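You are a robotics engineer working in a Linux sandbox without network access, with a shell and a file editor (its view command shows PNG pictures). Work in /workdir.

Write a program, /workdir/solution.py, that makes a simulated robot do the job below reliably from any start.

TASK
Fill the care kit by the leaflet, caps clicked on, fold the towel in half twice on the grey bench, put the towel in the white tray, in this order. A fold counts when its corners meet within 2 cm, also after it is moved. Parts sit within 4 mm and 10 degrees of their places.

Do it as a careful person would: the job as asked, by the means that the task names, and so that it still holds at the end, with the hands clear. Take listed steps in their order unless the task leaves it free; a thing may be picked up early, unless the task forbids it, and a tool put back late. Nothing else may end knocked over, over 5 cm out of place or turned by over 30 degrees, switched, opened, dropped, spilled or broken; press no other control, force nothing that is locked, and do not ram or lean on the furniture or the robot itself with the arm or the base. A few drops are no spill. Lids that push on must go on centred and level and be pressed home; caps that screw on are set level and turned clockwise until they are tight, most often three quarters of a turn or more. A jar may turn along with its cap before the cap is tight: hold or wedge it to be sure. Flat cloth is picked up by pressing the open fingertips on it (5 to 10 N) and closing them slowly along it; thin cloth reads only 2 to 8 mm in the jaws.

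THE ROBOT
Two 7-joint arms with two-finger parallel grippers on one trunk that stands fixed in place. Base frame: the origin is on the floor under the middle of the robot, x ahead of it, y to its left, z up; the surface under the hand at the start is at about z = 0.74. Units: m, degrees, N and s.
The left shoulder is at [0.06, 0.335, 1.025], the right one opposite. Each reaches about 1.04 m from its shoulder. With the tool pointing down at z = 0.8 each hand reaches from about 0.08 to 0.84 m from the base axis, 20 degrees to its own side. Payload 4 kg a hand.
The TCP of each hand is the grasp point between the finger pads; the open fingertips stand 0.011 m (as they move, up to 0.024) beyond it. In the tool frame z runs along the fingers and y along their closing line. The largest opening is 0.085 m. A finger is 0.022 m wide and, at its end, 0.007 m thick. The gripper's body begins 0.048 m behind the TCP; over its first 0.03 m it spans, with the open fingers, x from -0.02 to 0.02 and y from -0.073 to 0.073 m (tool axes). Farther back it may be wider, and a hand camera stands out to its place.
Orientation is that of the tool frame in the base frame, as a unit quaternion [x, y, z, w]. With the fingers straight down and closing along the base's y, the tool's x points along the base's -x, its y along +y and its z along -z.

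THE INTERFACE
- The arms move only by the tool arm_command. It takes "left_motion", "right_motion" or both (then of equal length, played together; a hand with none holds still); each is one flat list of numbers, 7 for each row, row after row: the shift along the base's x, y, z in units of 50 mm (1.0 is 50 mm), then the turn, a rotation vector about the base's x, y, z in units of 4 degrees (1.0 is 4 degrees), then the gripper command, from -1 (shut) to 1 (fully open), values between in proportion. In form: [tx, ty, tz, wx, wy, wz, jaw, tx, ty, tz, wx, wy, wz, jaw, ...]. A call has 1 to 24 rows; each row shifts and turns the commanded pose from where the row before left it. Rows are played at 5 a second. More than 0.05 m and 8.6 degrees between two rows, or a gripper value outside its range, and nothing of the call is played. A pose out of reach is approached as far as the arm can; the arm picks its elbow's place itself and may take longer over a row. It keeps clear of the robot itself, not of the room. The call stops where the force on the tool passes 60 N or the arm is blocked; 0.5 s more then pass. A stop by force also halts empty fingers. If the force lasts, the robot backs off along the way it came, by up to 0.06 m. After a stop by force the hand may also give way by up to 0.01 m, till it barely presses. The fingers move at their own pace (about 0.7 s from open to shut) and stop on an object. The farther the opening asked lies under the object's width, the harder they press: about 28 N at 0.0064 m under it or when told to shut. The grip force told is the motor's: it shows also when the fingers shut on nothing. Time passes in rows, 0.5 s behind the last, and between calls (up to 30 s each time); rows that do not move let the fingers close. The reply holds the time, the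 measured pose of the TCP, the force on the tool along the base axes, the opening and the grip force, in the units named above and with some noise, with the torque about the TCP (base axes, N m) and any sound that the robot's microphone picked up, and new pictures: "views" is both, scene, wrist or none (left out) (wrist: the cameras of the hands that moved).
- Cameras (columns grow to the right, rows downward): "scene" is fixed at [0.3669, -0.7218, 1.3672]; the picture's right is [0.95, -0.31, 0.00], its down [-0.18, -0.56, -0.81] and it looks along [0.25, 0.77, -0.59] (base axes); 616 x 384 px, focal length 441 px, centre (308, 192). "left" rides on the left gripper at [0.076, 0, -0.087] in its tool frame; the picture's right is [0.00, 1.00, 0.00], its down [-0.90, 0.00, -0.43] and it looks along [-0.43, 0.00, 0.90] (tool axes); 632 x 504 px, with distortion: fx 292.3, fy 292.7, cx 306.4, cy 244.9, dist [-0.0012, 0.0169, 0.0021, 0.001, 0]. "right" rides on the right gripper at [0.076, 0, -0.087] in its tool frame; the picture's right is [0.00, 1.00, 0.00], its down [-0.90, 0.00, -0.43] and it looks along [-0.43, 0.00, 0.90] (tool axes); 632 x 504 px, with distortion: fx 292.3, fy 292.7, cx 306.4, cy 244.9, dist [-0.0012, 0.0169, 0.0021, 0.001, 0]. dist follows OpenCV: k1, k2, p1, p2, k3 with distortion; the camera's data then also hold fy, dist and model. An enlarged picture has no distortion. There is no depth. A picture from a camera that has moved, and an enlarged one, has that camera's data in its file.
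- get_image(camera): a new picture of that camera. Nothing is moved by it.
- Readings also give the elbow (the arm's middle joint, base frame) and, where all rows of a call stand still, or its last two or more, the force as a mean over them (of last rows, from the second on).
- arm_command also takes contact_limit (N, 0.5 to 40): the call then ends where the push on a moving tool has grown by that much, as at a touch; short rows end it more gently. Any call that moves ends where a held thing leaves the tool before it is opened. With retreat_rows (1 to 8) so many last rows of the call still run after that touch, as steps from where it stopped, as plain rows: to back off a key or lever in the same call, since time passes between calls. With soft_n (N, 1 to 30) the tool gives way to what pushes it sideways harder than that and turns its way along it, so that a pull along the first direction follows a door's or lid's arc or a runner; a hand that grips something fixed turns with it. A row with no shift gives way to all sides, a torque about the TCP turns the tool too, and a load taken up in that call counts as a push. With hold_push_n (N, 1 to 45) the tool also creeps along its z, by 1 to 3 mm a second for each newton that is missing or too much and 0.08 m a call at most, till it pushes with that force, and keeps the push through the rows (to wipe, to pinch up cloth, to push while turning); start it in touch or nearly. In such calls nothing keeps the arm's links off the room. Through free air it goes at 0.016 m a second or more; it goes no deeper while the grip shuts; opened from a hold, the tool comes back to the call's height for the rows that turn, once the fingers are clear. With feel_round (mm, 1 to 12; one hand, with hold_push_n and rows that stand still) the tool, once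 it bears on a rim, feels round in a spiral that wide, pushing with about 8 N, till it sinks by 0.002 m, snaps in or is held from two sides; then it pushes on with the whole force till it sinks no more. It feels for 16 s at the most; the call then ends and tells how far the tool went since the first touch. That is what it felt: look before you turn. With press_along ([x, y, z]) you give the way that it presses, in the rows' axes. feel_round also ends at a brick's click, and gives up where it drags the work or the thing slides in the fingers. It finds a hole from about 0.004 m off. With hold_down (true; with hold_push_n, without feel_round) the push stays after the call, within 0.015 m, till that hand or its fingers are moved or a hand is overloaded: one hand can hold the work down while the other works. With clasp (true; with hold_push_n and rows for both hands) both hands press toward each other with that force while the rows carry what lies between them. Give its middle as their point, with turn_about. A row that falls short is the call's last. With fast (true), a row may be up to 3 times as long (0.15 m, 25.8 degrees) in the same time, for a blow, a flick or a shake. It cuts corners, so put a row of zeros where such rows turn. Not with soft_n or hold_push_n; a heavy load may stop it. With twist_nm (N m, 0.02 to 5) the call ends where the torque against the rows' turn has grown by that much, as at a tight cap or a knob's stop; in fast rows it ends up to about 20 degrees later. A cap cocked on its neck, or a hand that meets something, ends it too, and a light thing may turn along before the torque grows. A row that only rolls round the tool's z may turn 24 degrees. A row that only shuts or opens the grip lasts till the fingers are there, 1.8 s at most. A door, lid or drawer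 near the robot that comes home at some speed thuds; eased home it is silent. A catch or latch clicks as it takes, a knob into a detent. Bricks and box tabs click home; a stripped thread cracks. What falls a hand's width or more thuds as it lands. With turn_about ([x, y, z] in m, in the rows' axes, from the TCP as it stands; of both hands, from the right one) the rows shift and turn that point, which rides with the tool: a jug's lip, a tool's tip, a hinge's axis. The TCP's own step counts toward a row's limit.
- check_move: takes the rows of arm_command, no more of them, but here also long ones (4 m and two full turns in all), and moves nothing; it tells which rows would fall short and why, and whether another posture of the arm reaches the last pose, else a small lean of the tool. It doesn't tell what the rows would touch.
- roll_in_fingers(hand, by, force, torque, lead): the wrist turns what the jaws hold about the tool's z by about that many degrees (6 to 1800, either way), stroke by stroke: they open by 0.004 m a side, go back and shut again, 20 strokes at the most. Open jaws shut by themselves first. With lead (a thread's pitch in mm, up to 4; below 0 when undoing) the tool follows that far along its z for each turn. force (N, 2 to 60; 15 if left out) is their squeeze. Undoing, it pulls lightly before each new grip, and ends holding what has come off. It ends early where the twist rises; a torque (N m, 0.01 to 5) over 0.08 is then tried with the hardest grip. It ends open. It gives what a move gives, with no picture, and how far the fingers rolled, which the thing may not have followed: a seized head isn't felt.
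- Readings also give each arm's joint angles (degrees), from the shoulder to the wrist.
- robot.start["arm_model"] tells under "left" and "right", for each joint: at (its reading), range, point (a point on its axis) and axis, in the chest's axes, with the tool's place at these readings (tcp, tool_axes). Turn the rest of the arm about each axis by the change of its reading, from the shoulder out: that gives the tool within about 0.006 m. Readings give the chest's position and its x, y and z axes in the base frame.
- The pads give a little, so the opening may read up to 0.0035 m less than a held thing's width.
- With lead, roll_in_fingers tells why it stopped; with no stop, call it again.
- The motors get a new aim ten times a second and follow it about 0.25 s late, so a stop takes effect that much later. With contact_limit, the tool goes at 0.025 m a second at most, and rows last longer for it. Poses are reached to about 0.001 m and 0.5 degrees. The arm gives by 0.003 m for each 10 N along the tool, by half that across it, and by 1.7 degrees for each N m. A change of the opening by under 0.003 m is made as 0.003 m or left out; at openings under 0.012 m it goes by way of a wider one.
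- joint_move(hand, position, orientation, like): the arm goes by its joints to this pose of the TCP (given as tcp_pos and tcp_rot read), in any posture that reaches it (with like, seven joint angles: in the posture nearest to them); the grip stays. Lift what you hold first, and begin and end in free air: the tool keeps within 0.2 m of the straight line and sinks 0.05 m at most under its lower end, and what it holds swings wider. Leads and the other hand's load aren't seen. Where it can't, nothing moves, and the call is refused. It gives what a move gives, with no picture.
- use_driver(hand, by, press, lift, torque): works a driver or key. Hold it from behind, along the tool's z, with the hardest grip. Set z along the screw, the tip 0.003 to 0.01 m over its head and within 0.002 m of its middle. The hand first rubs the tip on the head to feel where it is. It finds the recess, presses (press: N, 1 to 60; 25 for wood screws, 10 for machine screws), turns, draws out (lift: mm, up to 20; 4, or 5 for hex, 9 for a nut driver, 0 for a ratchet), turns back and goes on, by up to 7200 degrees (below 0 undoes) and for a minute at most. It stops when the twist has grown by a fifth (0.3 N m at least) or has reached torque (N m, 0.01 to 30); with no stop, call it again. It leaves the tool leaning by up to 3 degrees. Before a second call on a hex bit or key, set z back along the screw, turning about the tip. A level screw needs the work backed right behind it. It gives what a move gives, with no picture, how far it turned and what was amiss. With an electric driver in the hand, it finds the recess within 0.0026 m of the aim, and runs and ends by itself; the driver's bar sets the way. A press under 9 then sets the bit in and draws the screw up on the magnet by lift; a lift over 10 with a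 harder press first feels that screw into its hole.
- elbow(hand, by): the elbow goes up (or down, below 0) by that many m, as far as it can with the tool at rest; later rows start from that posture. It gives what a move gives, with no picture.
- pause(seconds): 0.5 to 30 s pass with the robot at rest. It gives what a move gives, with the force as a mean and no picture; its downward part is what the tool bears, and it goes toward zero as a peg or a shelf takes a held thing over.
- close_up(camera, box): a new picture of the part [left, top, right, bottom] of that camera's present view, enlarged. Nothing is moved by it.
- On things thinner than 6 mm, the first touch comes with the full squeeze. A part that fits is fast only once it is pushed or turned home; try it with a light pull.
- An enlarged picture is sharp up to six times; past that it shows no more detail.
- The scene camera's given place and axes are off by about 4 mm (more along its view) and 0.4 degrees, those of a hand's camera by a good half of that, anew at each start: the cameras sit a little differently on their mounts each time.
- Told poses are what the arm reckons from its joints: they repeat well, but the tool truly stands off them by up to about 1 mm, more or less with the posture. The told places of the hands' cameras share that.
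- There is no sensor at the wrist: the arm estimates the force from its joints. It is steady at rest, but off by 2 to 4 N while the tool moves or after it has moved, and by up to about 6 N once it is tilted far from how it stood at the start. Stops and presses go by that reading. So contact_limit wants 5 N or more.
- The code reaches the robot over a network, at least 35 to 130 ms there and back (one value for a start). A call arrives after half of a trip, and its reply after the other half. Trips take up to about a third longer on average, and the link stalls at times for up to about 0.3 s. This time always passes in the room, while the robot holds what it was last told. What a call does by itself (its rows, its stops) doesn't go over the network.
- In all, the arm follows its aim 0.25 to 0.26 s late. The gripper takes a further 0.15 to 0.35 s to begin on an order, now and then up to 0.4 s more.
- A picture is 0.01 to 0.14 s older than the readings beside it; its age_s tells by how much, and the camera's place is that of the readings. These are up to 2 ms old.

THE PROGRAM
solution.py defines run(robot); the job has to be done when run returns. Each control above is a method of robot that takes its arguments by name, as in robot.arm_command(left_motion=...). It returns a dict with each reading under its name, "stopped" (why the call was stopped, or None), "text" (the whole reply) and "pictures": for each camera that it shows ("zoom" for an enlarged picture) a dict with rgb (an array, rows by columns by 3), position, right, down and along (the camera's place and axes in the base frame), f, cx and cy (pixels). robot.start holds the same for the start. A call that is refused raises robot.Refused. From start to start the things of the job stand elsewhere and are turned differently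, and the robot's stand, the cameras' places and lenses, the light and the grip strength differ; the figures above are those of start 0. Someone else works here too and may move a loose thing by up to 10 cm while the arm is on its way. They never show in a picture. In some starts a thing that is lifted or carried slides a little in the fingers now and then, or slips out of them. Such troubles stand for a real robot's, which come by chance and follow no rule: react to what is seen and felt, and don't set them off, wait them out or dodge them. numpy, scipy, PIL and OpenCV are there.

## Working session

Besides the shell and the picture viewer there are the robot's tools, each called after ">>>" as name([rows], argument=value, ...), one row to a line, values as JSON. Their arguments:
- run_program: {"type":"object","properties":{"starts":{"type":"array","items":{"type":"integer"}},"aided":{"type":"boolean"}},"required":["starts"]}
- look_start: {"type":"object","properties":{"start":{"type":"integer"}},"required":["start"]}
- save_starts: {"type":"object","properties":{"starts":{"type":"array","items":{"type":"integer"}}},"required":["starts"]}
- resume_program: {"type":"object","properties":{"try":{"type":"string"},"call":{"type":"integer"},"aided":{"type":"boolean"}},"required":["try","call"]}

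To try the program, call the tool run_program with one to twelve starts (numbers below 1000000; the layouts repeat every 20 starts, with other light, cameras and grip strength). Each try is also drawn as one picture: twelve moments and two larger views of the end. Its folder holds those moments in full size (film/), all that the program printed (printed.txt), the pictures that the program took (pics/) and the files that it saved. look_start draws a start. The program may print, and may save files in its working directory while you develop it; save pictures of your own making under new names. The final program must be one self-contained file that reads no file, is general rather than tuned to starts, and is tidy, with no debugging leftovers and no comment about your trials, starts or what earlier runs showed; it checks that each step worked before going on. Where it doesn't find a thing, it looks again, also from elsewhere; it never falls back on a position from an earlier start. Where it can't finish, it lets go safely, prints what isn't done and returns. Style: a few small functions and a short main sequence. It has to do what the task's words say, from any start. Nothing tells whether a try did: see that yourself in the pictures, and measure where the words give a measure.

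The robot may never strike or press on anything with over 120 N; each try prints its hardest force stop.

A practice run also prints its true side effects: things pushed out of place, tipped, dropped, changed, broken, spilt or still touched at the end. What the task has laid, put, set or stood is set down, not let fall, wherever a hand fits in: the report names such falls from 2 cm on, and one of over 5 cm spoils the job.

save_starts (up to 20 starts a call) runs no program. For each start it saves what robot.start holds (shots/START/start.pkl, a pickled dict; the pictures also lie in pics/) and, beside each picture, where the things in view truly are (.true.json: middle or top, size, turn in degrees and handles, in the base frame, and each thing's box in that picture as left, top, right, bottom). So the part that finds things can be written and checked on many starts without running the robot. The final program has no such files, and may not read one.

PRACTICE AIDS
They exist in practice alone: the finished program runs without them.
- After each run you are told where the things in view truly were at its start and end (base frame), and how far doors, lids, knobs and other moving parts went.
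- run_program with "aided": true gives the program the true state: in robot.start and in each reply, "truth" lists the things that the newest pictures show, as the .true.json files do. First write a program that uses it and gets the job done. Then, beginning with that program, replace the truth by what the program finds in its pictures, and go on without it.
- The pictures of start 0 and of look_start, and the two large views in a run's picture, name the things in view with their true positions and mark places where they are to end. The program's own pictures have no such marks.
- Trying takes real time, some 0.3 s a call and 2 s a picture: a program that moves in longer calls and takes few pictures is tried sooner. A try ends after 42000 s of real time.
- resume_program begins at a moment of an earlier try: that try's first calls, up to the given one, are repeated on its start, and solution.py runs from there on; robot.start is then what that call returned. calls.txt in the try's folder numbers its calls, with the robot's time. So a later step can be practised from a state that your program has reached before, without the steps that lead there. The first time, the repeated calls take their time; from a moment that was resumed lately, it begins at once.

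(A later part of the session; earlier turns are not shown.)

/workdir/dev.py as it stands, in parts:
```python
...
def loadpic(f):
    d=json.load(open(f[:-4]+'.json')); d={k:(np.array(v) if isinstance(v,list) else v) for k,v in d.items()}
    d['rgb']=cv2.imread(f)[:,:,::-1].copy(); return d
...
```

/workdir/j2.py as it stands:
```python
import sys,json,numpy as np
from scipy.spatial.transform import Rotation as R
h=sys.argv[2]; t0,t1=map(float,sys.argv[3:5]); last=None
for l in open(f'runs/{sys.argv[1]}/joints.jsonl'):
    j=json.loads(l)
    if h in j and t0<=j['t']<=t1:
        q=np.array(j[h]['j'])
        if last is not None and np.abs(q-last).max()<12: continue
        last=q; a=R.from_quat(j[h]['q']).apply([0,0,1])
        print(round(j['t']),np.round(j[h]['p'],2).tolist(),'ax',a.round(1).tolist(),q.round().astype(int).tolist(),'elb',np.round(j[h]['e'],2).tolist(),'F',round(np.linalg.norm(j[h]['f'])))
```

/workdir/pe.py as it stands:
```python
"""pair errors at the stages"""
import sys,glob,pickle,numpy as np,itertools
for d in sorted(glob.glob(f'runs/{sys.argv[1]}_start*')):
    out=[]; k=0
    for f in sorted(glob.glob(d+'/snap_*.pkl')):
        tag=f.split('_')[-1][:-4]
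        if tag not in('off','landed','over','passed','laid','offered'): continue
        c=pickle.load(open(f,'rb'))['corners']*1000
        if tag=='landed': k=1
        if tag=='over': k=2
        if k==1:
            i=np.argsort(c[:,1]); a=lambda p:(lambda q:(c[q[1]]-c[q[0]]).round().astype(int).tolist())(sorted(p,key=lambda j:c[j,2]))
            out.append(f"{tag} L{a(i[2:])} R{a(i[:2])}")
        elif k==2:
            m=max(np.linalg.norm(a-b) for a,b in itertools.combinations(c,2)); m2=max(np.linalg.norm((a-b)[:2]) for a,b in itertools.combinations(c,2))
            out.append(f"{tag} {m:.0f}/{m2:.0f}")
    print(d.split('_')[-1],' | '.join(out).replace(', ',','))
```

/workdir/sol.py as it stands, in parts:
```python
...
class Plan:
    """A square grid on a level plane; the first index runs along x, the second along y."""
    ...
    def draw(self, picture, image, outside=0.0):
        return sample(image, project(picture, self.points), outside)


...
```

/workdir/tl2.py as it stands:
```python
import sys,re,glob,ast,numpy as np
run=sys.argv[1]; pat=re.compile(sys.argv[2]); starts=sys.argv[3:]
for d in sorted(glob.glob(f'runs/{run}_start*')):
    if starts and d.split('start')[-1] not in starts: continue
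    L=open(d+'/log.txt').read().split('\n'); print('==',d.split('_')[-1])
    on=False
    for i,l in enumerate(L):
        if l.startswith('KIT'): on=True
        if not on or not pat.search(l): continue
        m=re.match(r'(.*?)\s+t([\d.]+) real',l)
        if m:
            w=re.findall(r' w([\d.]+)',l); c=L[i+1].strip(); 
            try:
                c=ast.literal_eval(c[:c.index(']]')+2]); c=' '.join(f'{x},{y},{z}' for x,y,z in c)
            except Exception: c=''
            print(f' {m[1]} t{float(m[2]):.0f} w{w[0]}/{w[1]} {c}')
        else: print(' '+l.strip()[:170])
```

View /workdir/viz/a.png

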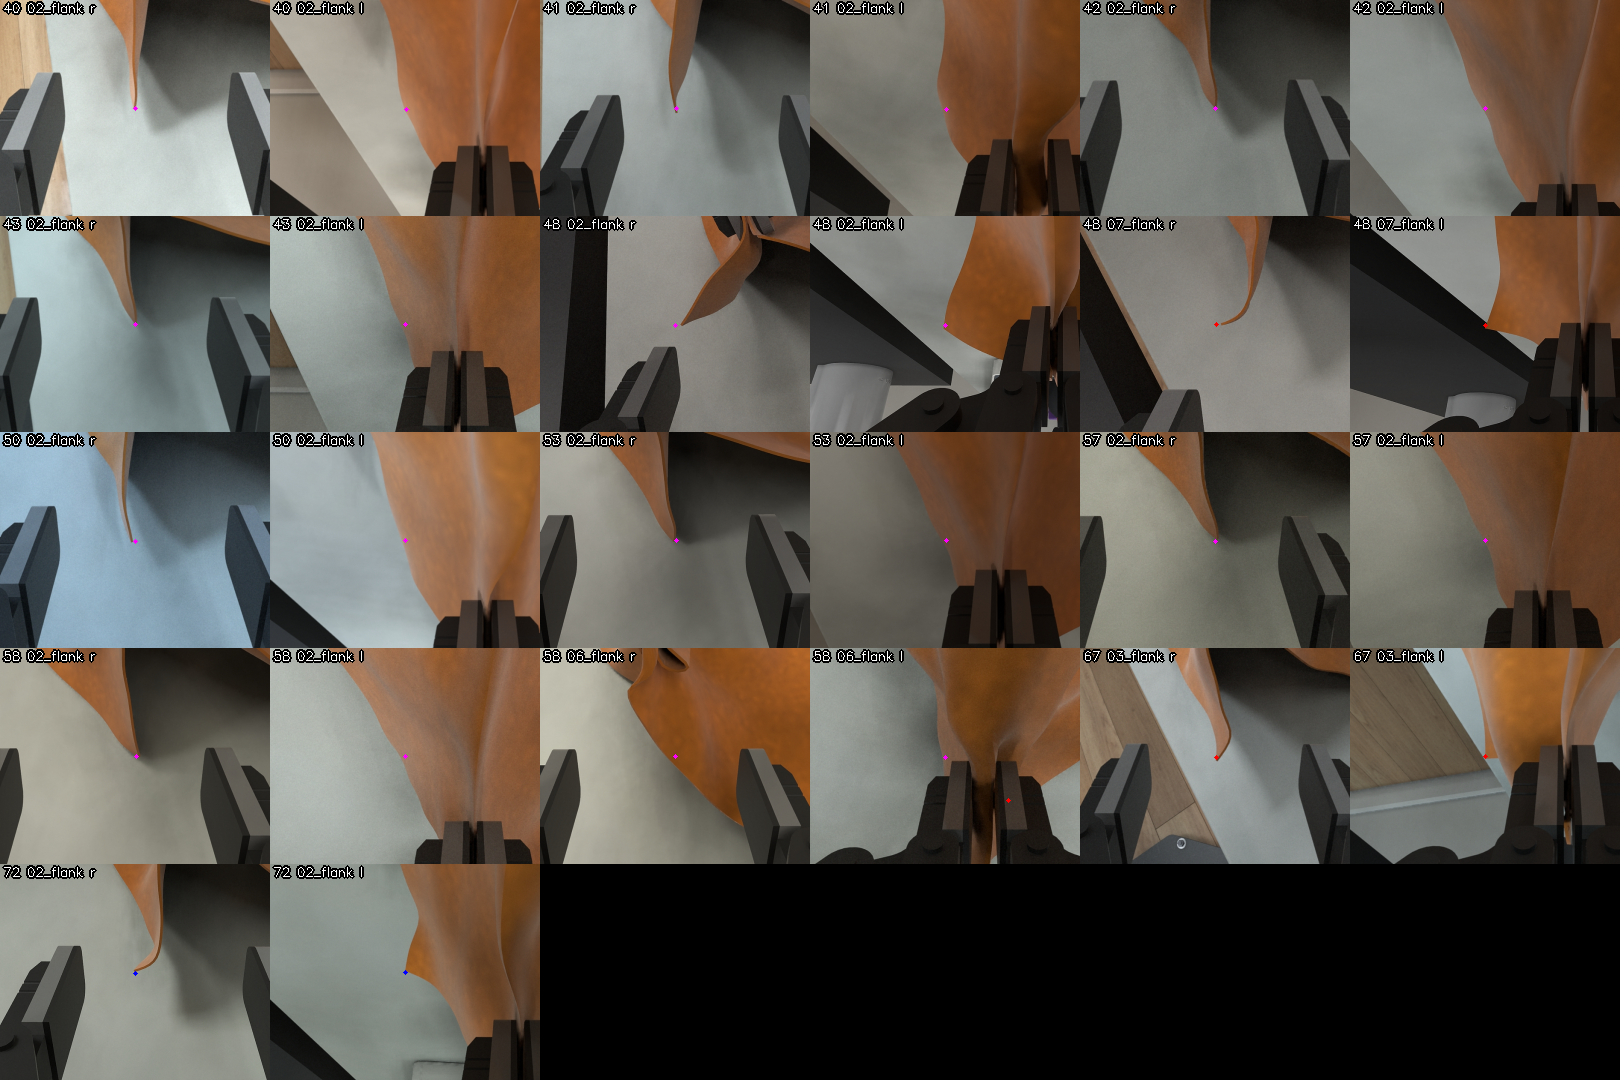

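```bash
cd /workdir && python3 - <<'EOF'
import glob,subprocess
a=[]
for s in (40,41,50,53,57,58,72):
    fs=[f.split('snap_')[1][:-4] for f in sorted(glob.glob(f'runs/045_start{s}/snap_*.pkl'))]
    u=[f for f in fs if 'under' in f][0]; g=[f for f in fs if 'gripped' in f][0]; h=[f for f in fs if 'held' in f]
    a+=[f'045_{s}:{u}:left',f'045_{s}:{g}:left',f'045_{s}:{h[0] if h else g}:left']
subprocess.run(['python3','z2.py','6','270']+a)
EOF
for s in 41 50 58; do python3 tl2.py 045 '^(find|slid|under|gripped|corner|   corner)' $s | head -14 | cut -c1-110; done
```

```text
24
== start41
 corner [([625.0, 38.0], 86, 0.63)]
 slid t314 w83.5/85.1 580,118,9 601,271,1 342,379,-34 342,112,1
 corner [([341.0, 110.0], 85, 0.91)]
 find t316 w83.5/85.1 580,118,9 601,271,1 342,378,-34 342,112,1
 corner [([335.0, 382.0], 79, 0.64)]
 find t342 w85.1/1.6 514,65,5 573,224,1 338,379,-17 329,125,37
 slid t348 w85.1/1.6 515,65,5 571,226,1 339,378,-22 334,111,36
 under t356 w54.1/1.6 515,65,5 571,226,1 340,358,6 334,111,36
 gripped t360 w2.4/1.6 515,65,5 571,226,1 340,357,14 334,111,36
 corner [([340.0, 314.0], 115, 0.0)]
 corner []
 corner [([342.0, 313.0], 75, 0.01), ([333.0, 293.0], 103, 0.0)]
 corner [([353.0, 24.0], 75, 0.34)]
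== start50
 corner [([527.0, -44.0], 86, 0.65)]
 slid t280 w85.1/85.1 530,7,8 578,156,1 321,267,-32 292,24,1
 corner [([290.0, 23.0], 86, 0.93)]
 find t281 w85.1/85.1 530,7,8 578,156,1 321,266,-32 292,24,1
 corner [([306.0, 276.0], 86, 0.85)]
 find t306 w85.1/1.7 450,-42,7 536,104,1 314,273,-27 291,34,7
 slid t312 w85.1/1.7 454,-41,6 534,108,1 318,274,-36 309,12,7
 under t320 w54.5/1.7 454,-41,6 534,108,1 317,257,1 309,12,7
 gripped t324 w2.3/1.7 454,-41,6 534,108,1 317,246,1 309,12,7
 corner [([450.0, -79.0], 94, 0.7)]
 corner [([301.0, -27.0], 88, 0.98)]
 corner [([564.0, 183.0], 88, 0.96)]
 corner [([285.0, 147.0], 88, 0.94)]
== start58
 corner [([565.0, 150.0], 81, 0.79)]
 slid t301 w83.2/85.1 587,193,8 588,371,1 353,480,0 347,188,1
 corner [([347.0, 185.0], 81, 0.8)]
 find t303 w83.2/85.1 587,193,8 588,371,1 353,480,0 347,188,1
 slid t342 w84.7/85.1 526,142,1 553,336,1 346,482,0 363,185,1
 corner [([363.0, 183.0], 84, 0.88), ([439.0, 175.0], 172, 0.0)]
 find t345 w84.7/85.1 526,142,1 553,336,1 346,482,0 363,185,1
 corner [([351.0, 465.0], 88, 0.97)]
 find t371 w85.1/2.5 347,134,15 488,277,1 350,464,3 353,197,37
 slid t379 w85.1/2.5 346,169,1 472,326,1 417,490,-6 353,213,37
 under t387 w55.3/2.5 339,169,1 470,317,1 411,482,-1 353,213,37
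 gripped t391 w0.0/2.5 339,169,1 470,317,1 411,482,-1 353,213,37
```

View /workdir/viz/a.png

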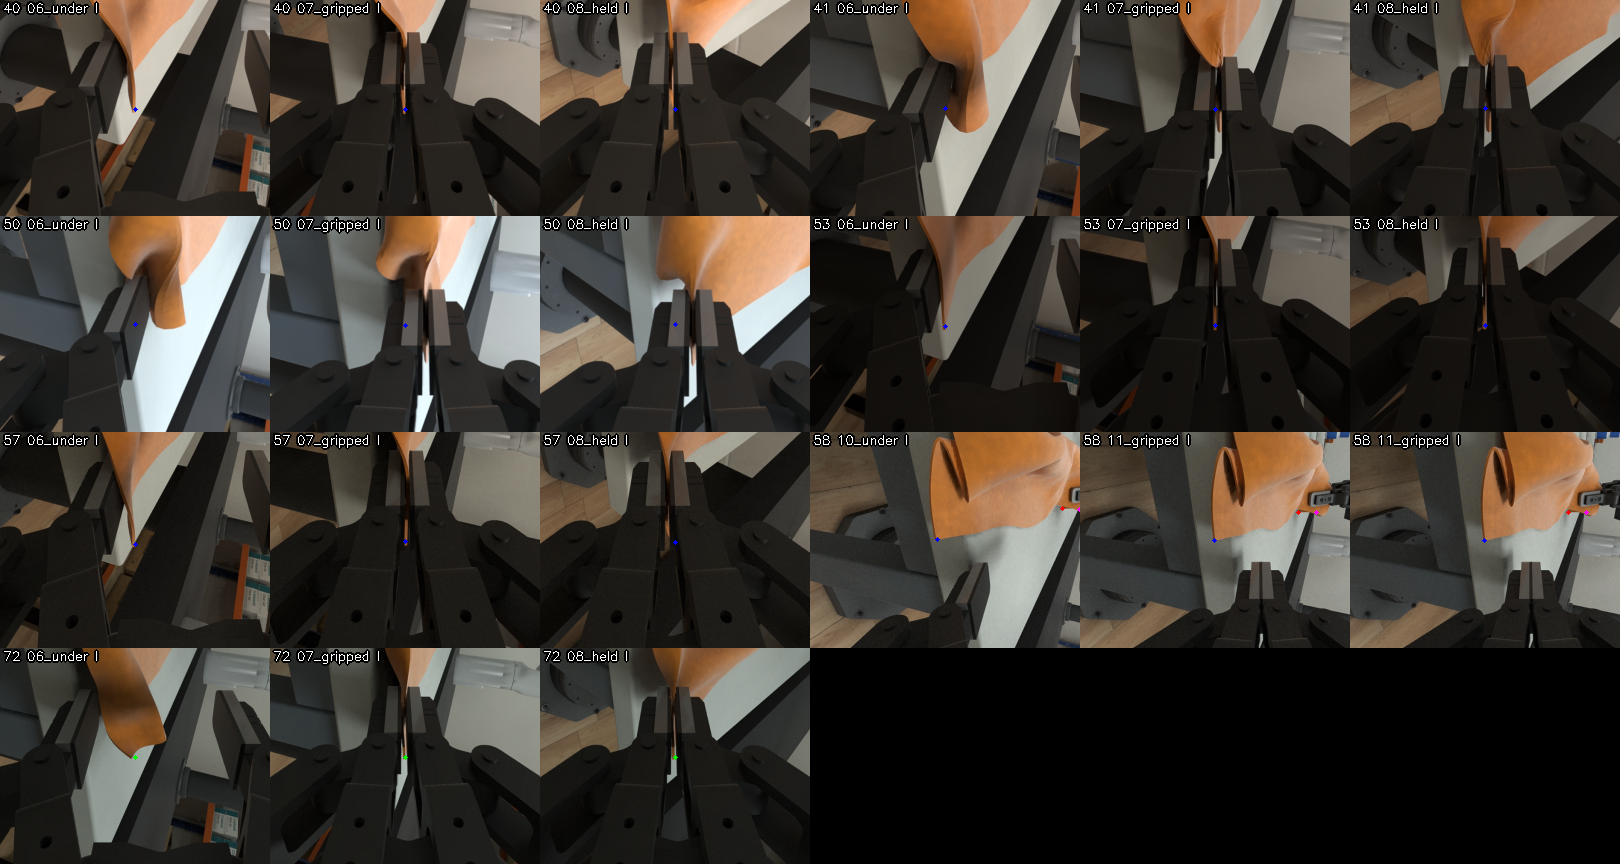

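```bash
cd /workdir && for s in 41 50 72 42; do python3 tl2.py 045 '^(look|slid|\[\()' $s | sed -n '1p;4,8p' | cut -c1-190; done; python3 - <<'EOF'
import glob,json,pickle,numpy as np,cv2,dev
from sol import *
tiles=[]
for s in (41,50,40,58):
    fs=sorted(glob.glob(f'runs/045_start{s}/pics/*left.png'))
    sel=[]
    for f in fs:
        p=dev.loadpic(f)
        if 1.13<p['position'][2]<1.2 and abs(p['along'][2])>0.9: sel.append(p)
    for p in sel[1:2] if s!=58 else sel[-1:]:
        bx,by=dev.BENCH[s%20]
        plan=Plan((bx-0.396+0.22,by+0.6425-0.17),0.21,0.001,0.743); im=plan.draw(p,p['rgb'])[::-1,::-1,::-1]
        tiles.append(im)
cv2.imwrite('viz/a.png',np.hstack(tiles))
EOF
```

```text
== start41
 look area 0.0659 t304 w83.5/85.1 589,39,13 603,212,1 334,281,1 379,-5,1
 [([377.0, -8.0], 85, 0.87), ([607.0, 33.0], 81, 0.28), ([617.0, 242.0], 109, 0.19), ([336.0, 280.0], 66, 0.13)]
 slid t314 w83.5/85.1 580,118,9 601,271,1 342,379,-34 342,112,1
 slid t348 w85.1/1.6 515,65,5 571,226,1 339,378,-22 334,111,36
 slid t408 w85.1/85.1 353,87,6 346,373,-14 332,363,5 354,86,7
== start50
 look area 0.0647 t270 w85.1/85.1 539,-51,14 569,96,1 279,147,1 315,-99,1
 [([315.0, -100.0], 85, 0.83), ([551.0, -67.0], 114, 0.07), ([562.0, -51.0], 117, 0.03), ([560.0, 153.0], 101, 0.63), ([280.0, 158.0], 81, 0.45)]
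 slid t280 w85.1/85.1 530,7,8 578,156,1 321,267,-32 292,24,1
 slid t312 w85.1/1.7 454,-41,6 534,108,1 318,274,-36 309,12,7
 look area 0.0269 t344 w85.1/83.5 457,-77,21 406,142,12 442,201,8 526,-42,14
== start72
 look area 0.0180 t276 w85.2/85.2 510,148,16 375,179,1 398,125,13 505,83,1
 [([505.0, 79.0], 92, 0.57), ([536.0, 156.0], 65, 0.05)]
 look area 0.0793 t322 w84.8/85.2 565,199,1 296,233,15 317,-46,13 587,10,1
 [([313.0, -50.0], 90, 0.96), ([590.0, 11.0], 110, 0.35), ([578.0, 223.0], 81, 0.37), ([297.0, 242.0], 92, 0.58)]
 slid t331 w84.8/85.2 573,264,4 311,330,-12 304,49,13 586,53,1
== start42
 look area 0.0681 t348 w85.1/83.6 624,-3,14 600,188,1 358,221,3 418,-64,1
 [([417.0, -66.0], 86, 0.92), ([631.0, -17.0], 115, 0.02), ([645.0, -0.0], 100, 0.09), ([632.0, 204.0], 79, 0.5), ([358.0, 222.0], 90, 0.98)]
 slid t357 w85.1/83.6 612,36,6 606,230,1 360,330,2 357,37,1
 slid t392 w85.1/1.9 545,-8,1 578,197,1 355,330,2 353,65,38
 slid t451 w84.7/85.1 385,45,4 397,322,-20 384,329,2 387,35,3
```

View /workdir/viz/a.png

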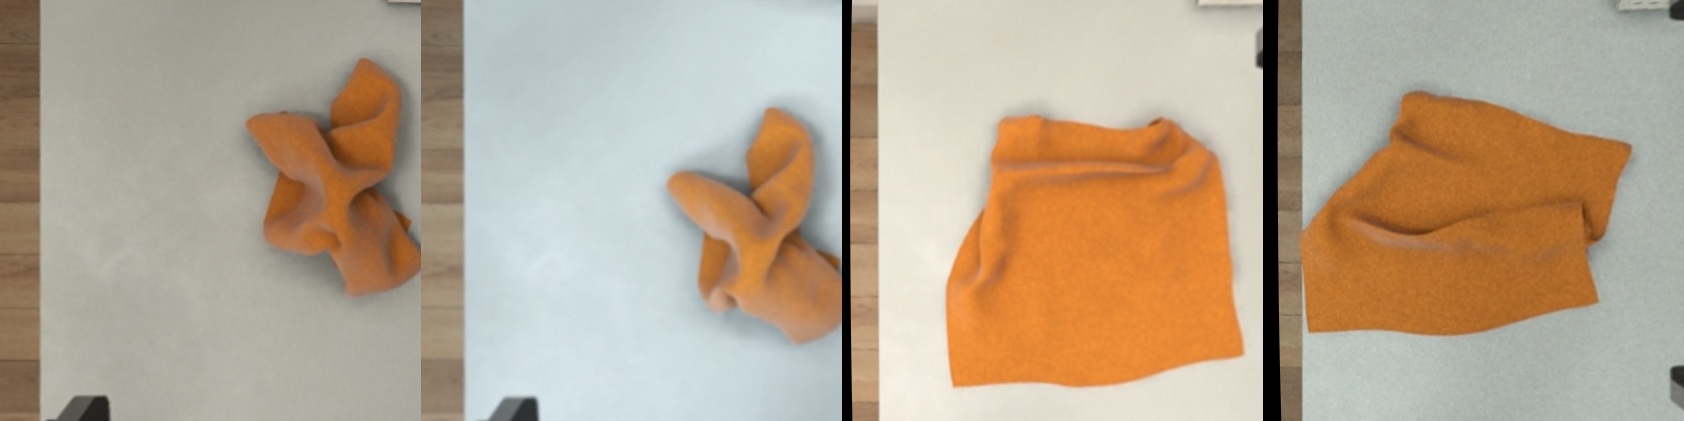

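```bash
cd /workdir && cat > v3.py <<'EOF'
"""v3.py RUN cols start:k ... plan view of the k-th look (k counts the overhead pictures after the bench survey)"""
import sys,glob,json,pickle,numpy as np,cv2,dev
from sol import *
tiles=[]
for a in sys.argv[3:]:
    s,k=map(int,a.split(':')); bx,by=dev.BENCH[s%20]
    sel=[f for f in sorted(glob.glob(f'runs/{sys.argv[1]}_start{s}/pics/*left.png'))[1:] if (lambda p:1.15<p['position'][2]<1.2 and abs(p['along'][2])>0.9)(json.load(open(f[:-4]+'.json')))]
    p=dev.loadpic(sel[k])
    plan=Plan((bx-0.396+0.22,by+0.6425-0.17),0.2,0.001,0.743); im=plan.draw(p,p['rgb'])[::-1,::-1,::-1].copy()
    cv2.putText(im,a,(3,14),0,0.5,(0,0,0),1); tiles.append(im)
c=int(sys.argv[2])
while len(tiles)%c: tiles.append(tiles[0]*0)
cv2.imwrite('viz/a.png',np.vstack([np.hstack(tiles[i:i+c]) for i in range(0,len(tiles),c)]))
EOF
python3 v3.py 045 4 41:2 50:2 42:2 43:2 48:2 53:2 57:2 58:2
```

```text
(no output)
```

View /workdir/viz/a.png

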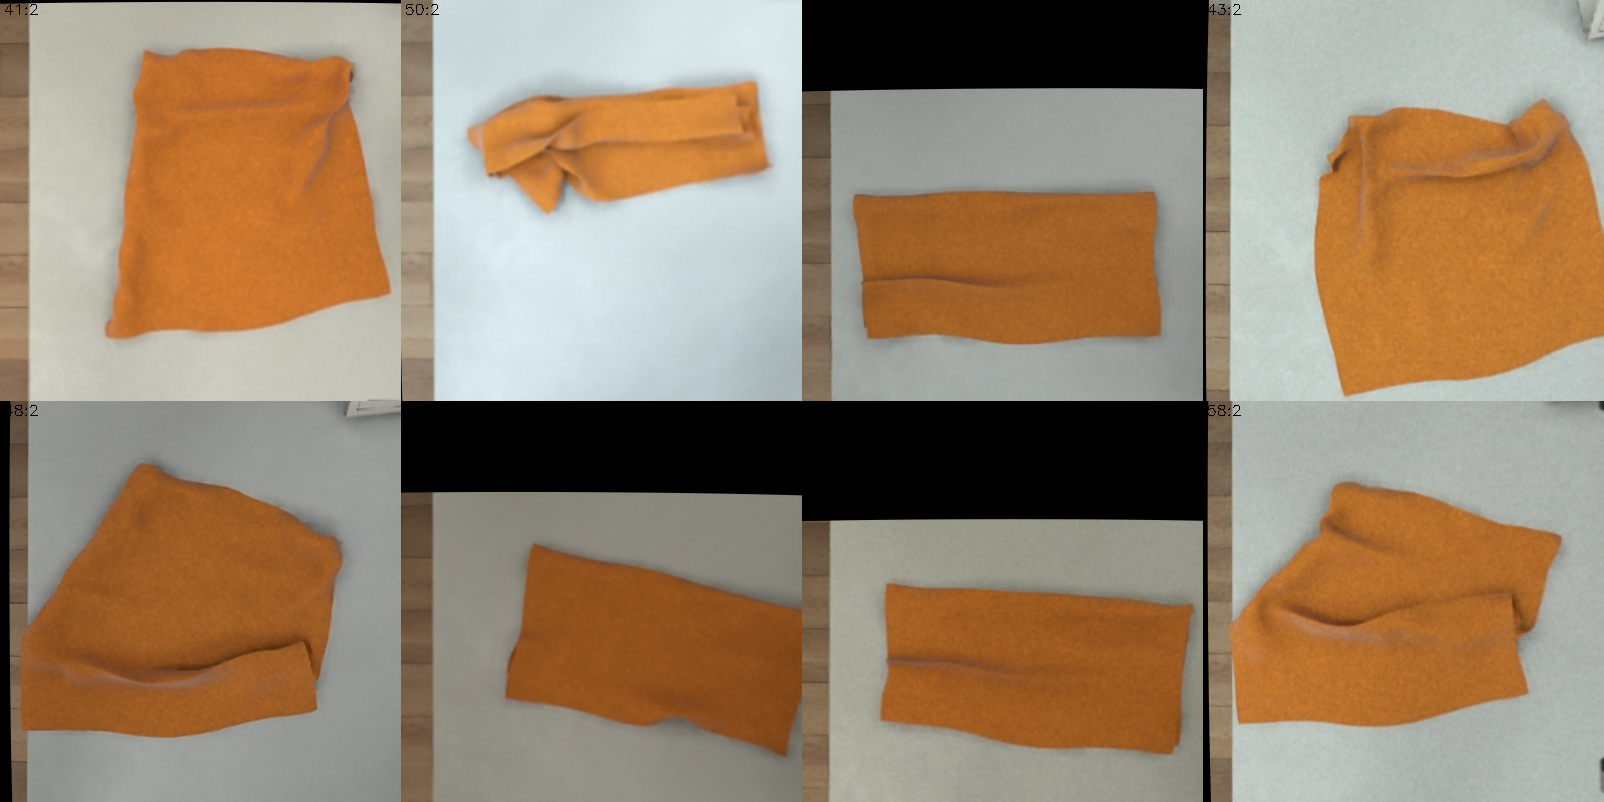

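```bash
cd /workdir && for s in 40 41 43 53 57 67; do grep -E '^landed' runs/045_start$s/log.txt | sed 's/stop=None//; s/real[0-9]*//' | cut -c1-150; done; python3 z2.py 6 270 '045_40,41,42,43,57,67:landed:left,right,scene'
```

```text
landed     t386.3   |l [0.44, 0.381, 0.768] F[-1.9, -1.9, 1.2] w1.5 |r [0.436, 0.091, 0.768] F[0.2, 2.7, -0.7] w2.0
landed     t387.6   |l [0.363, 0.326, 0.769] F[1.1, -15.2, -0.7] w2.4 |r [0.388, 0.036, 0.768] F[-2.1, 10.5, -1.1] w1.9
landed     t388.2   |l [0.452, 0.264, 0.767] F[0.6, -5.8, 2.1] w1.5 |r [0.446, -0.021, 0.768] F[1.9, 4.2, 1.2] w2.0
landed     t392.8   |l [0.46, 0.229, 0.768] F[-0.7, 0.5, 1.7] w1.9 |r [0.411, -0.069, 0.768] F[-0.3, 1.1, 0.4] w1.9
landed     t360.1   |l [0.486, 0.349, 0.768] F[-1.1, -0.1, 1.0] w1.7 |r [0.464, 0.05, 0.768] F[-1.7, 0.4, -0.7] w1.7
landed     t384.7   |l [0.487, 0.222, 0.768] F[-0.7, -0.6, -1.8] w1.5 |r [0.488, -0.06, 0.769] F[-2.8, 1.9, -0.8] w1.5
18
```

View /workdir/viz/a.png

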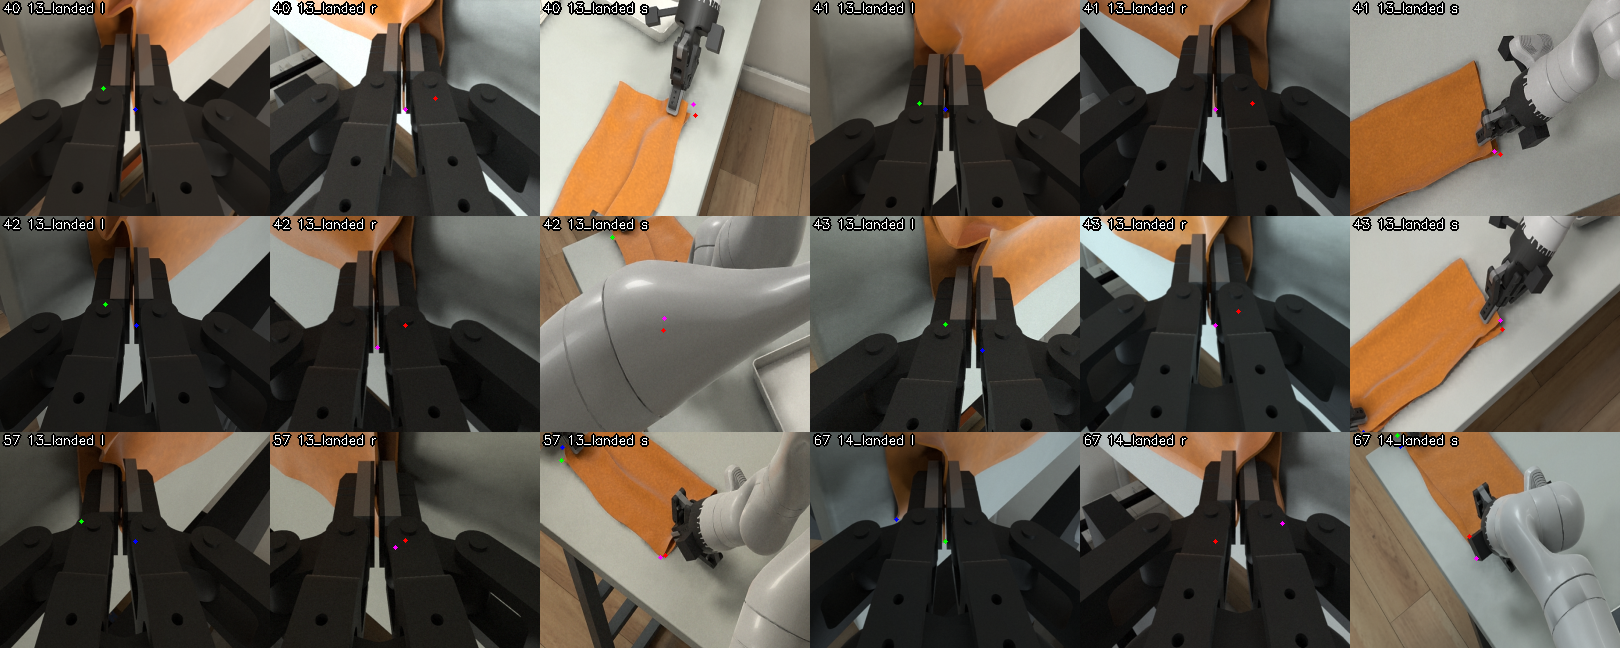

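```bash
cd /workdir
tail -22 runs/045_start45/log.txt | cut -c1-260; python3 j2.py 045_start45 right 95 140 | sed 's/, /,/g' | tail -8; grep -h '^span' runs/045_start*/log.txt | tr '\n' ' '; for s in 40 41 42 43 50 53 57 67 72; do echo -n "$s: "; grep -E '^span|off \[' runs/045_start$s/log.txt | grep -A2 'right off' | sed 's/.*\] \[/[/' | tr '\n' ' '; grep -E '^both' runs/045_start$s/log.txt | grep -o ' w[0-9.]*' | tr '\n' ' '; echo; done
```

```text
  true tilt 1
  true tilt 0
!! fell short {'right': [0.299, -0.393, 0.821, 120.766, -1.243, 2.684, 0.035]}
  true tilt 1
!! stopped in row 8 (right hand): the held thing left the tool; the commanded pose is now the measured one {'right': [0.306, -0.325, 0.815, 221.682, -2.241, -1.995, 0.016]}
  MOVED anti-fog dropper [0.403, -0.432, 0.773] [0.398, -0.416, 0.756] 79.0 27.0 90 t 137.9 tcp [0.3895, -0.4268, 0.8159]
  MOVED yellow swab tube [0.415, -0.397, 0.775] [0.419, -0.395, 0.775] 83.0 82.0 0 t 137.9 tcp [0.3895, -0.4268, 0.8159]
FAILED the dropper is not in its place
102 [0.32,-0.39,0.89] ax [0.0,-0.0,-1.0] [-46,11,-37,130,11,41,86] elb [0.11,-0.39,1.44] F 3
106 [0.32,-0.39,0.89] ax [-0.0,-0.0,-1.0] [-30,10,-18,130,5,41,-3] elb [0.12,-0.37,1.44] F 1
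113 [0.31,-0.4,0.87] ax [-0.0,-0.0,-1.0] [-35,14,-26,132,13,39,28] elb [0.14,-0.39,1.44] F 2
117 [0.31,-0.4,0.81] ax [-0.0,-0.0,-1.0] [-27,24,-19,136,24,25,18] elb [0.21,-0.41,1.41] F 2
127 [0.3,-0.39,0.88] ax [-0.0,-0.0,-1.0] [-35,12,-27,133,12,40,29] elb [0.12,-0.38,1.44] F 2
128 [0.47,-0.47,0.88] ax [-0.0,-0.0,-1.0] [-34,32,-24,100,19,54,42] elb [0.24,-0.46,1.38] F 1
132 [0.47,-0.47,0.79] ax [-0.0,-0.0,-1.0] [-31,40,-21,105,25,41,37] elb [0.29,-0.47,1.35] F 1
137 [0.39,-0.43,0.82] ax [-0.0,-0.0,-1.0] [-30,30,-22,122,24,34,33] elb [0.24,-0.44,1.39] F 2
span 0.176 span 0.243 span 0.175 span 0.234 span 0.182 span 0.242 span 0.154 span 0.238 span 0.148 span 0.157 span 0.178 span 0.167 span 0.213 span 0.252 span 0.179 span 0.244 span 0.132 span 0.242 span 0.171 span 0.098 span 0.182 span 0.247 span 0.2 span 0.184 span 0.239 40: [1.0, 1.0] [-3.0, -7.0] span 0.243  w4.0  w4.4 
41: [1.0, 0.0] [-4.0, -23.0] span 0.234  w4.5  w4.5 
42: [-0.0, -1.0] [-2.0, -7.0] span 0.242  w4.2  w3.4 
43: [1.0, -0.0] [-2.0, -6.0] span 0.238  w4.0  w4.0 
50: [3.0, -18.0] [-4.0, -37.0] span 0.167 
53: [2.0, -20.0] [-6.0, 2.0] span 0.244  w3.2  w3.5 
57: [4.0, -13.0] [0.0, -2.0] span 0.242  w4.1  w4.3 
67: [3.0, -1.0] [-6.0, 2.0] span 0.247  w4.2  w4.2 
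72: [9.0, -12.0] [-11.0, 2.0] span 0.239 
```

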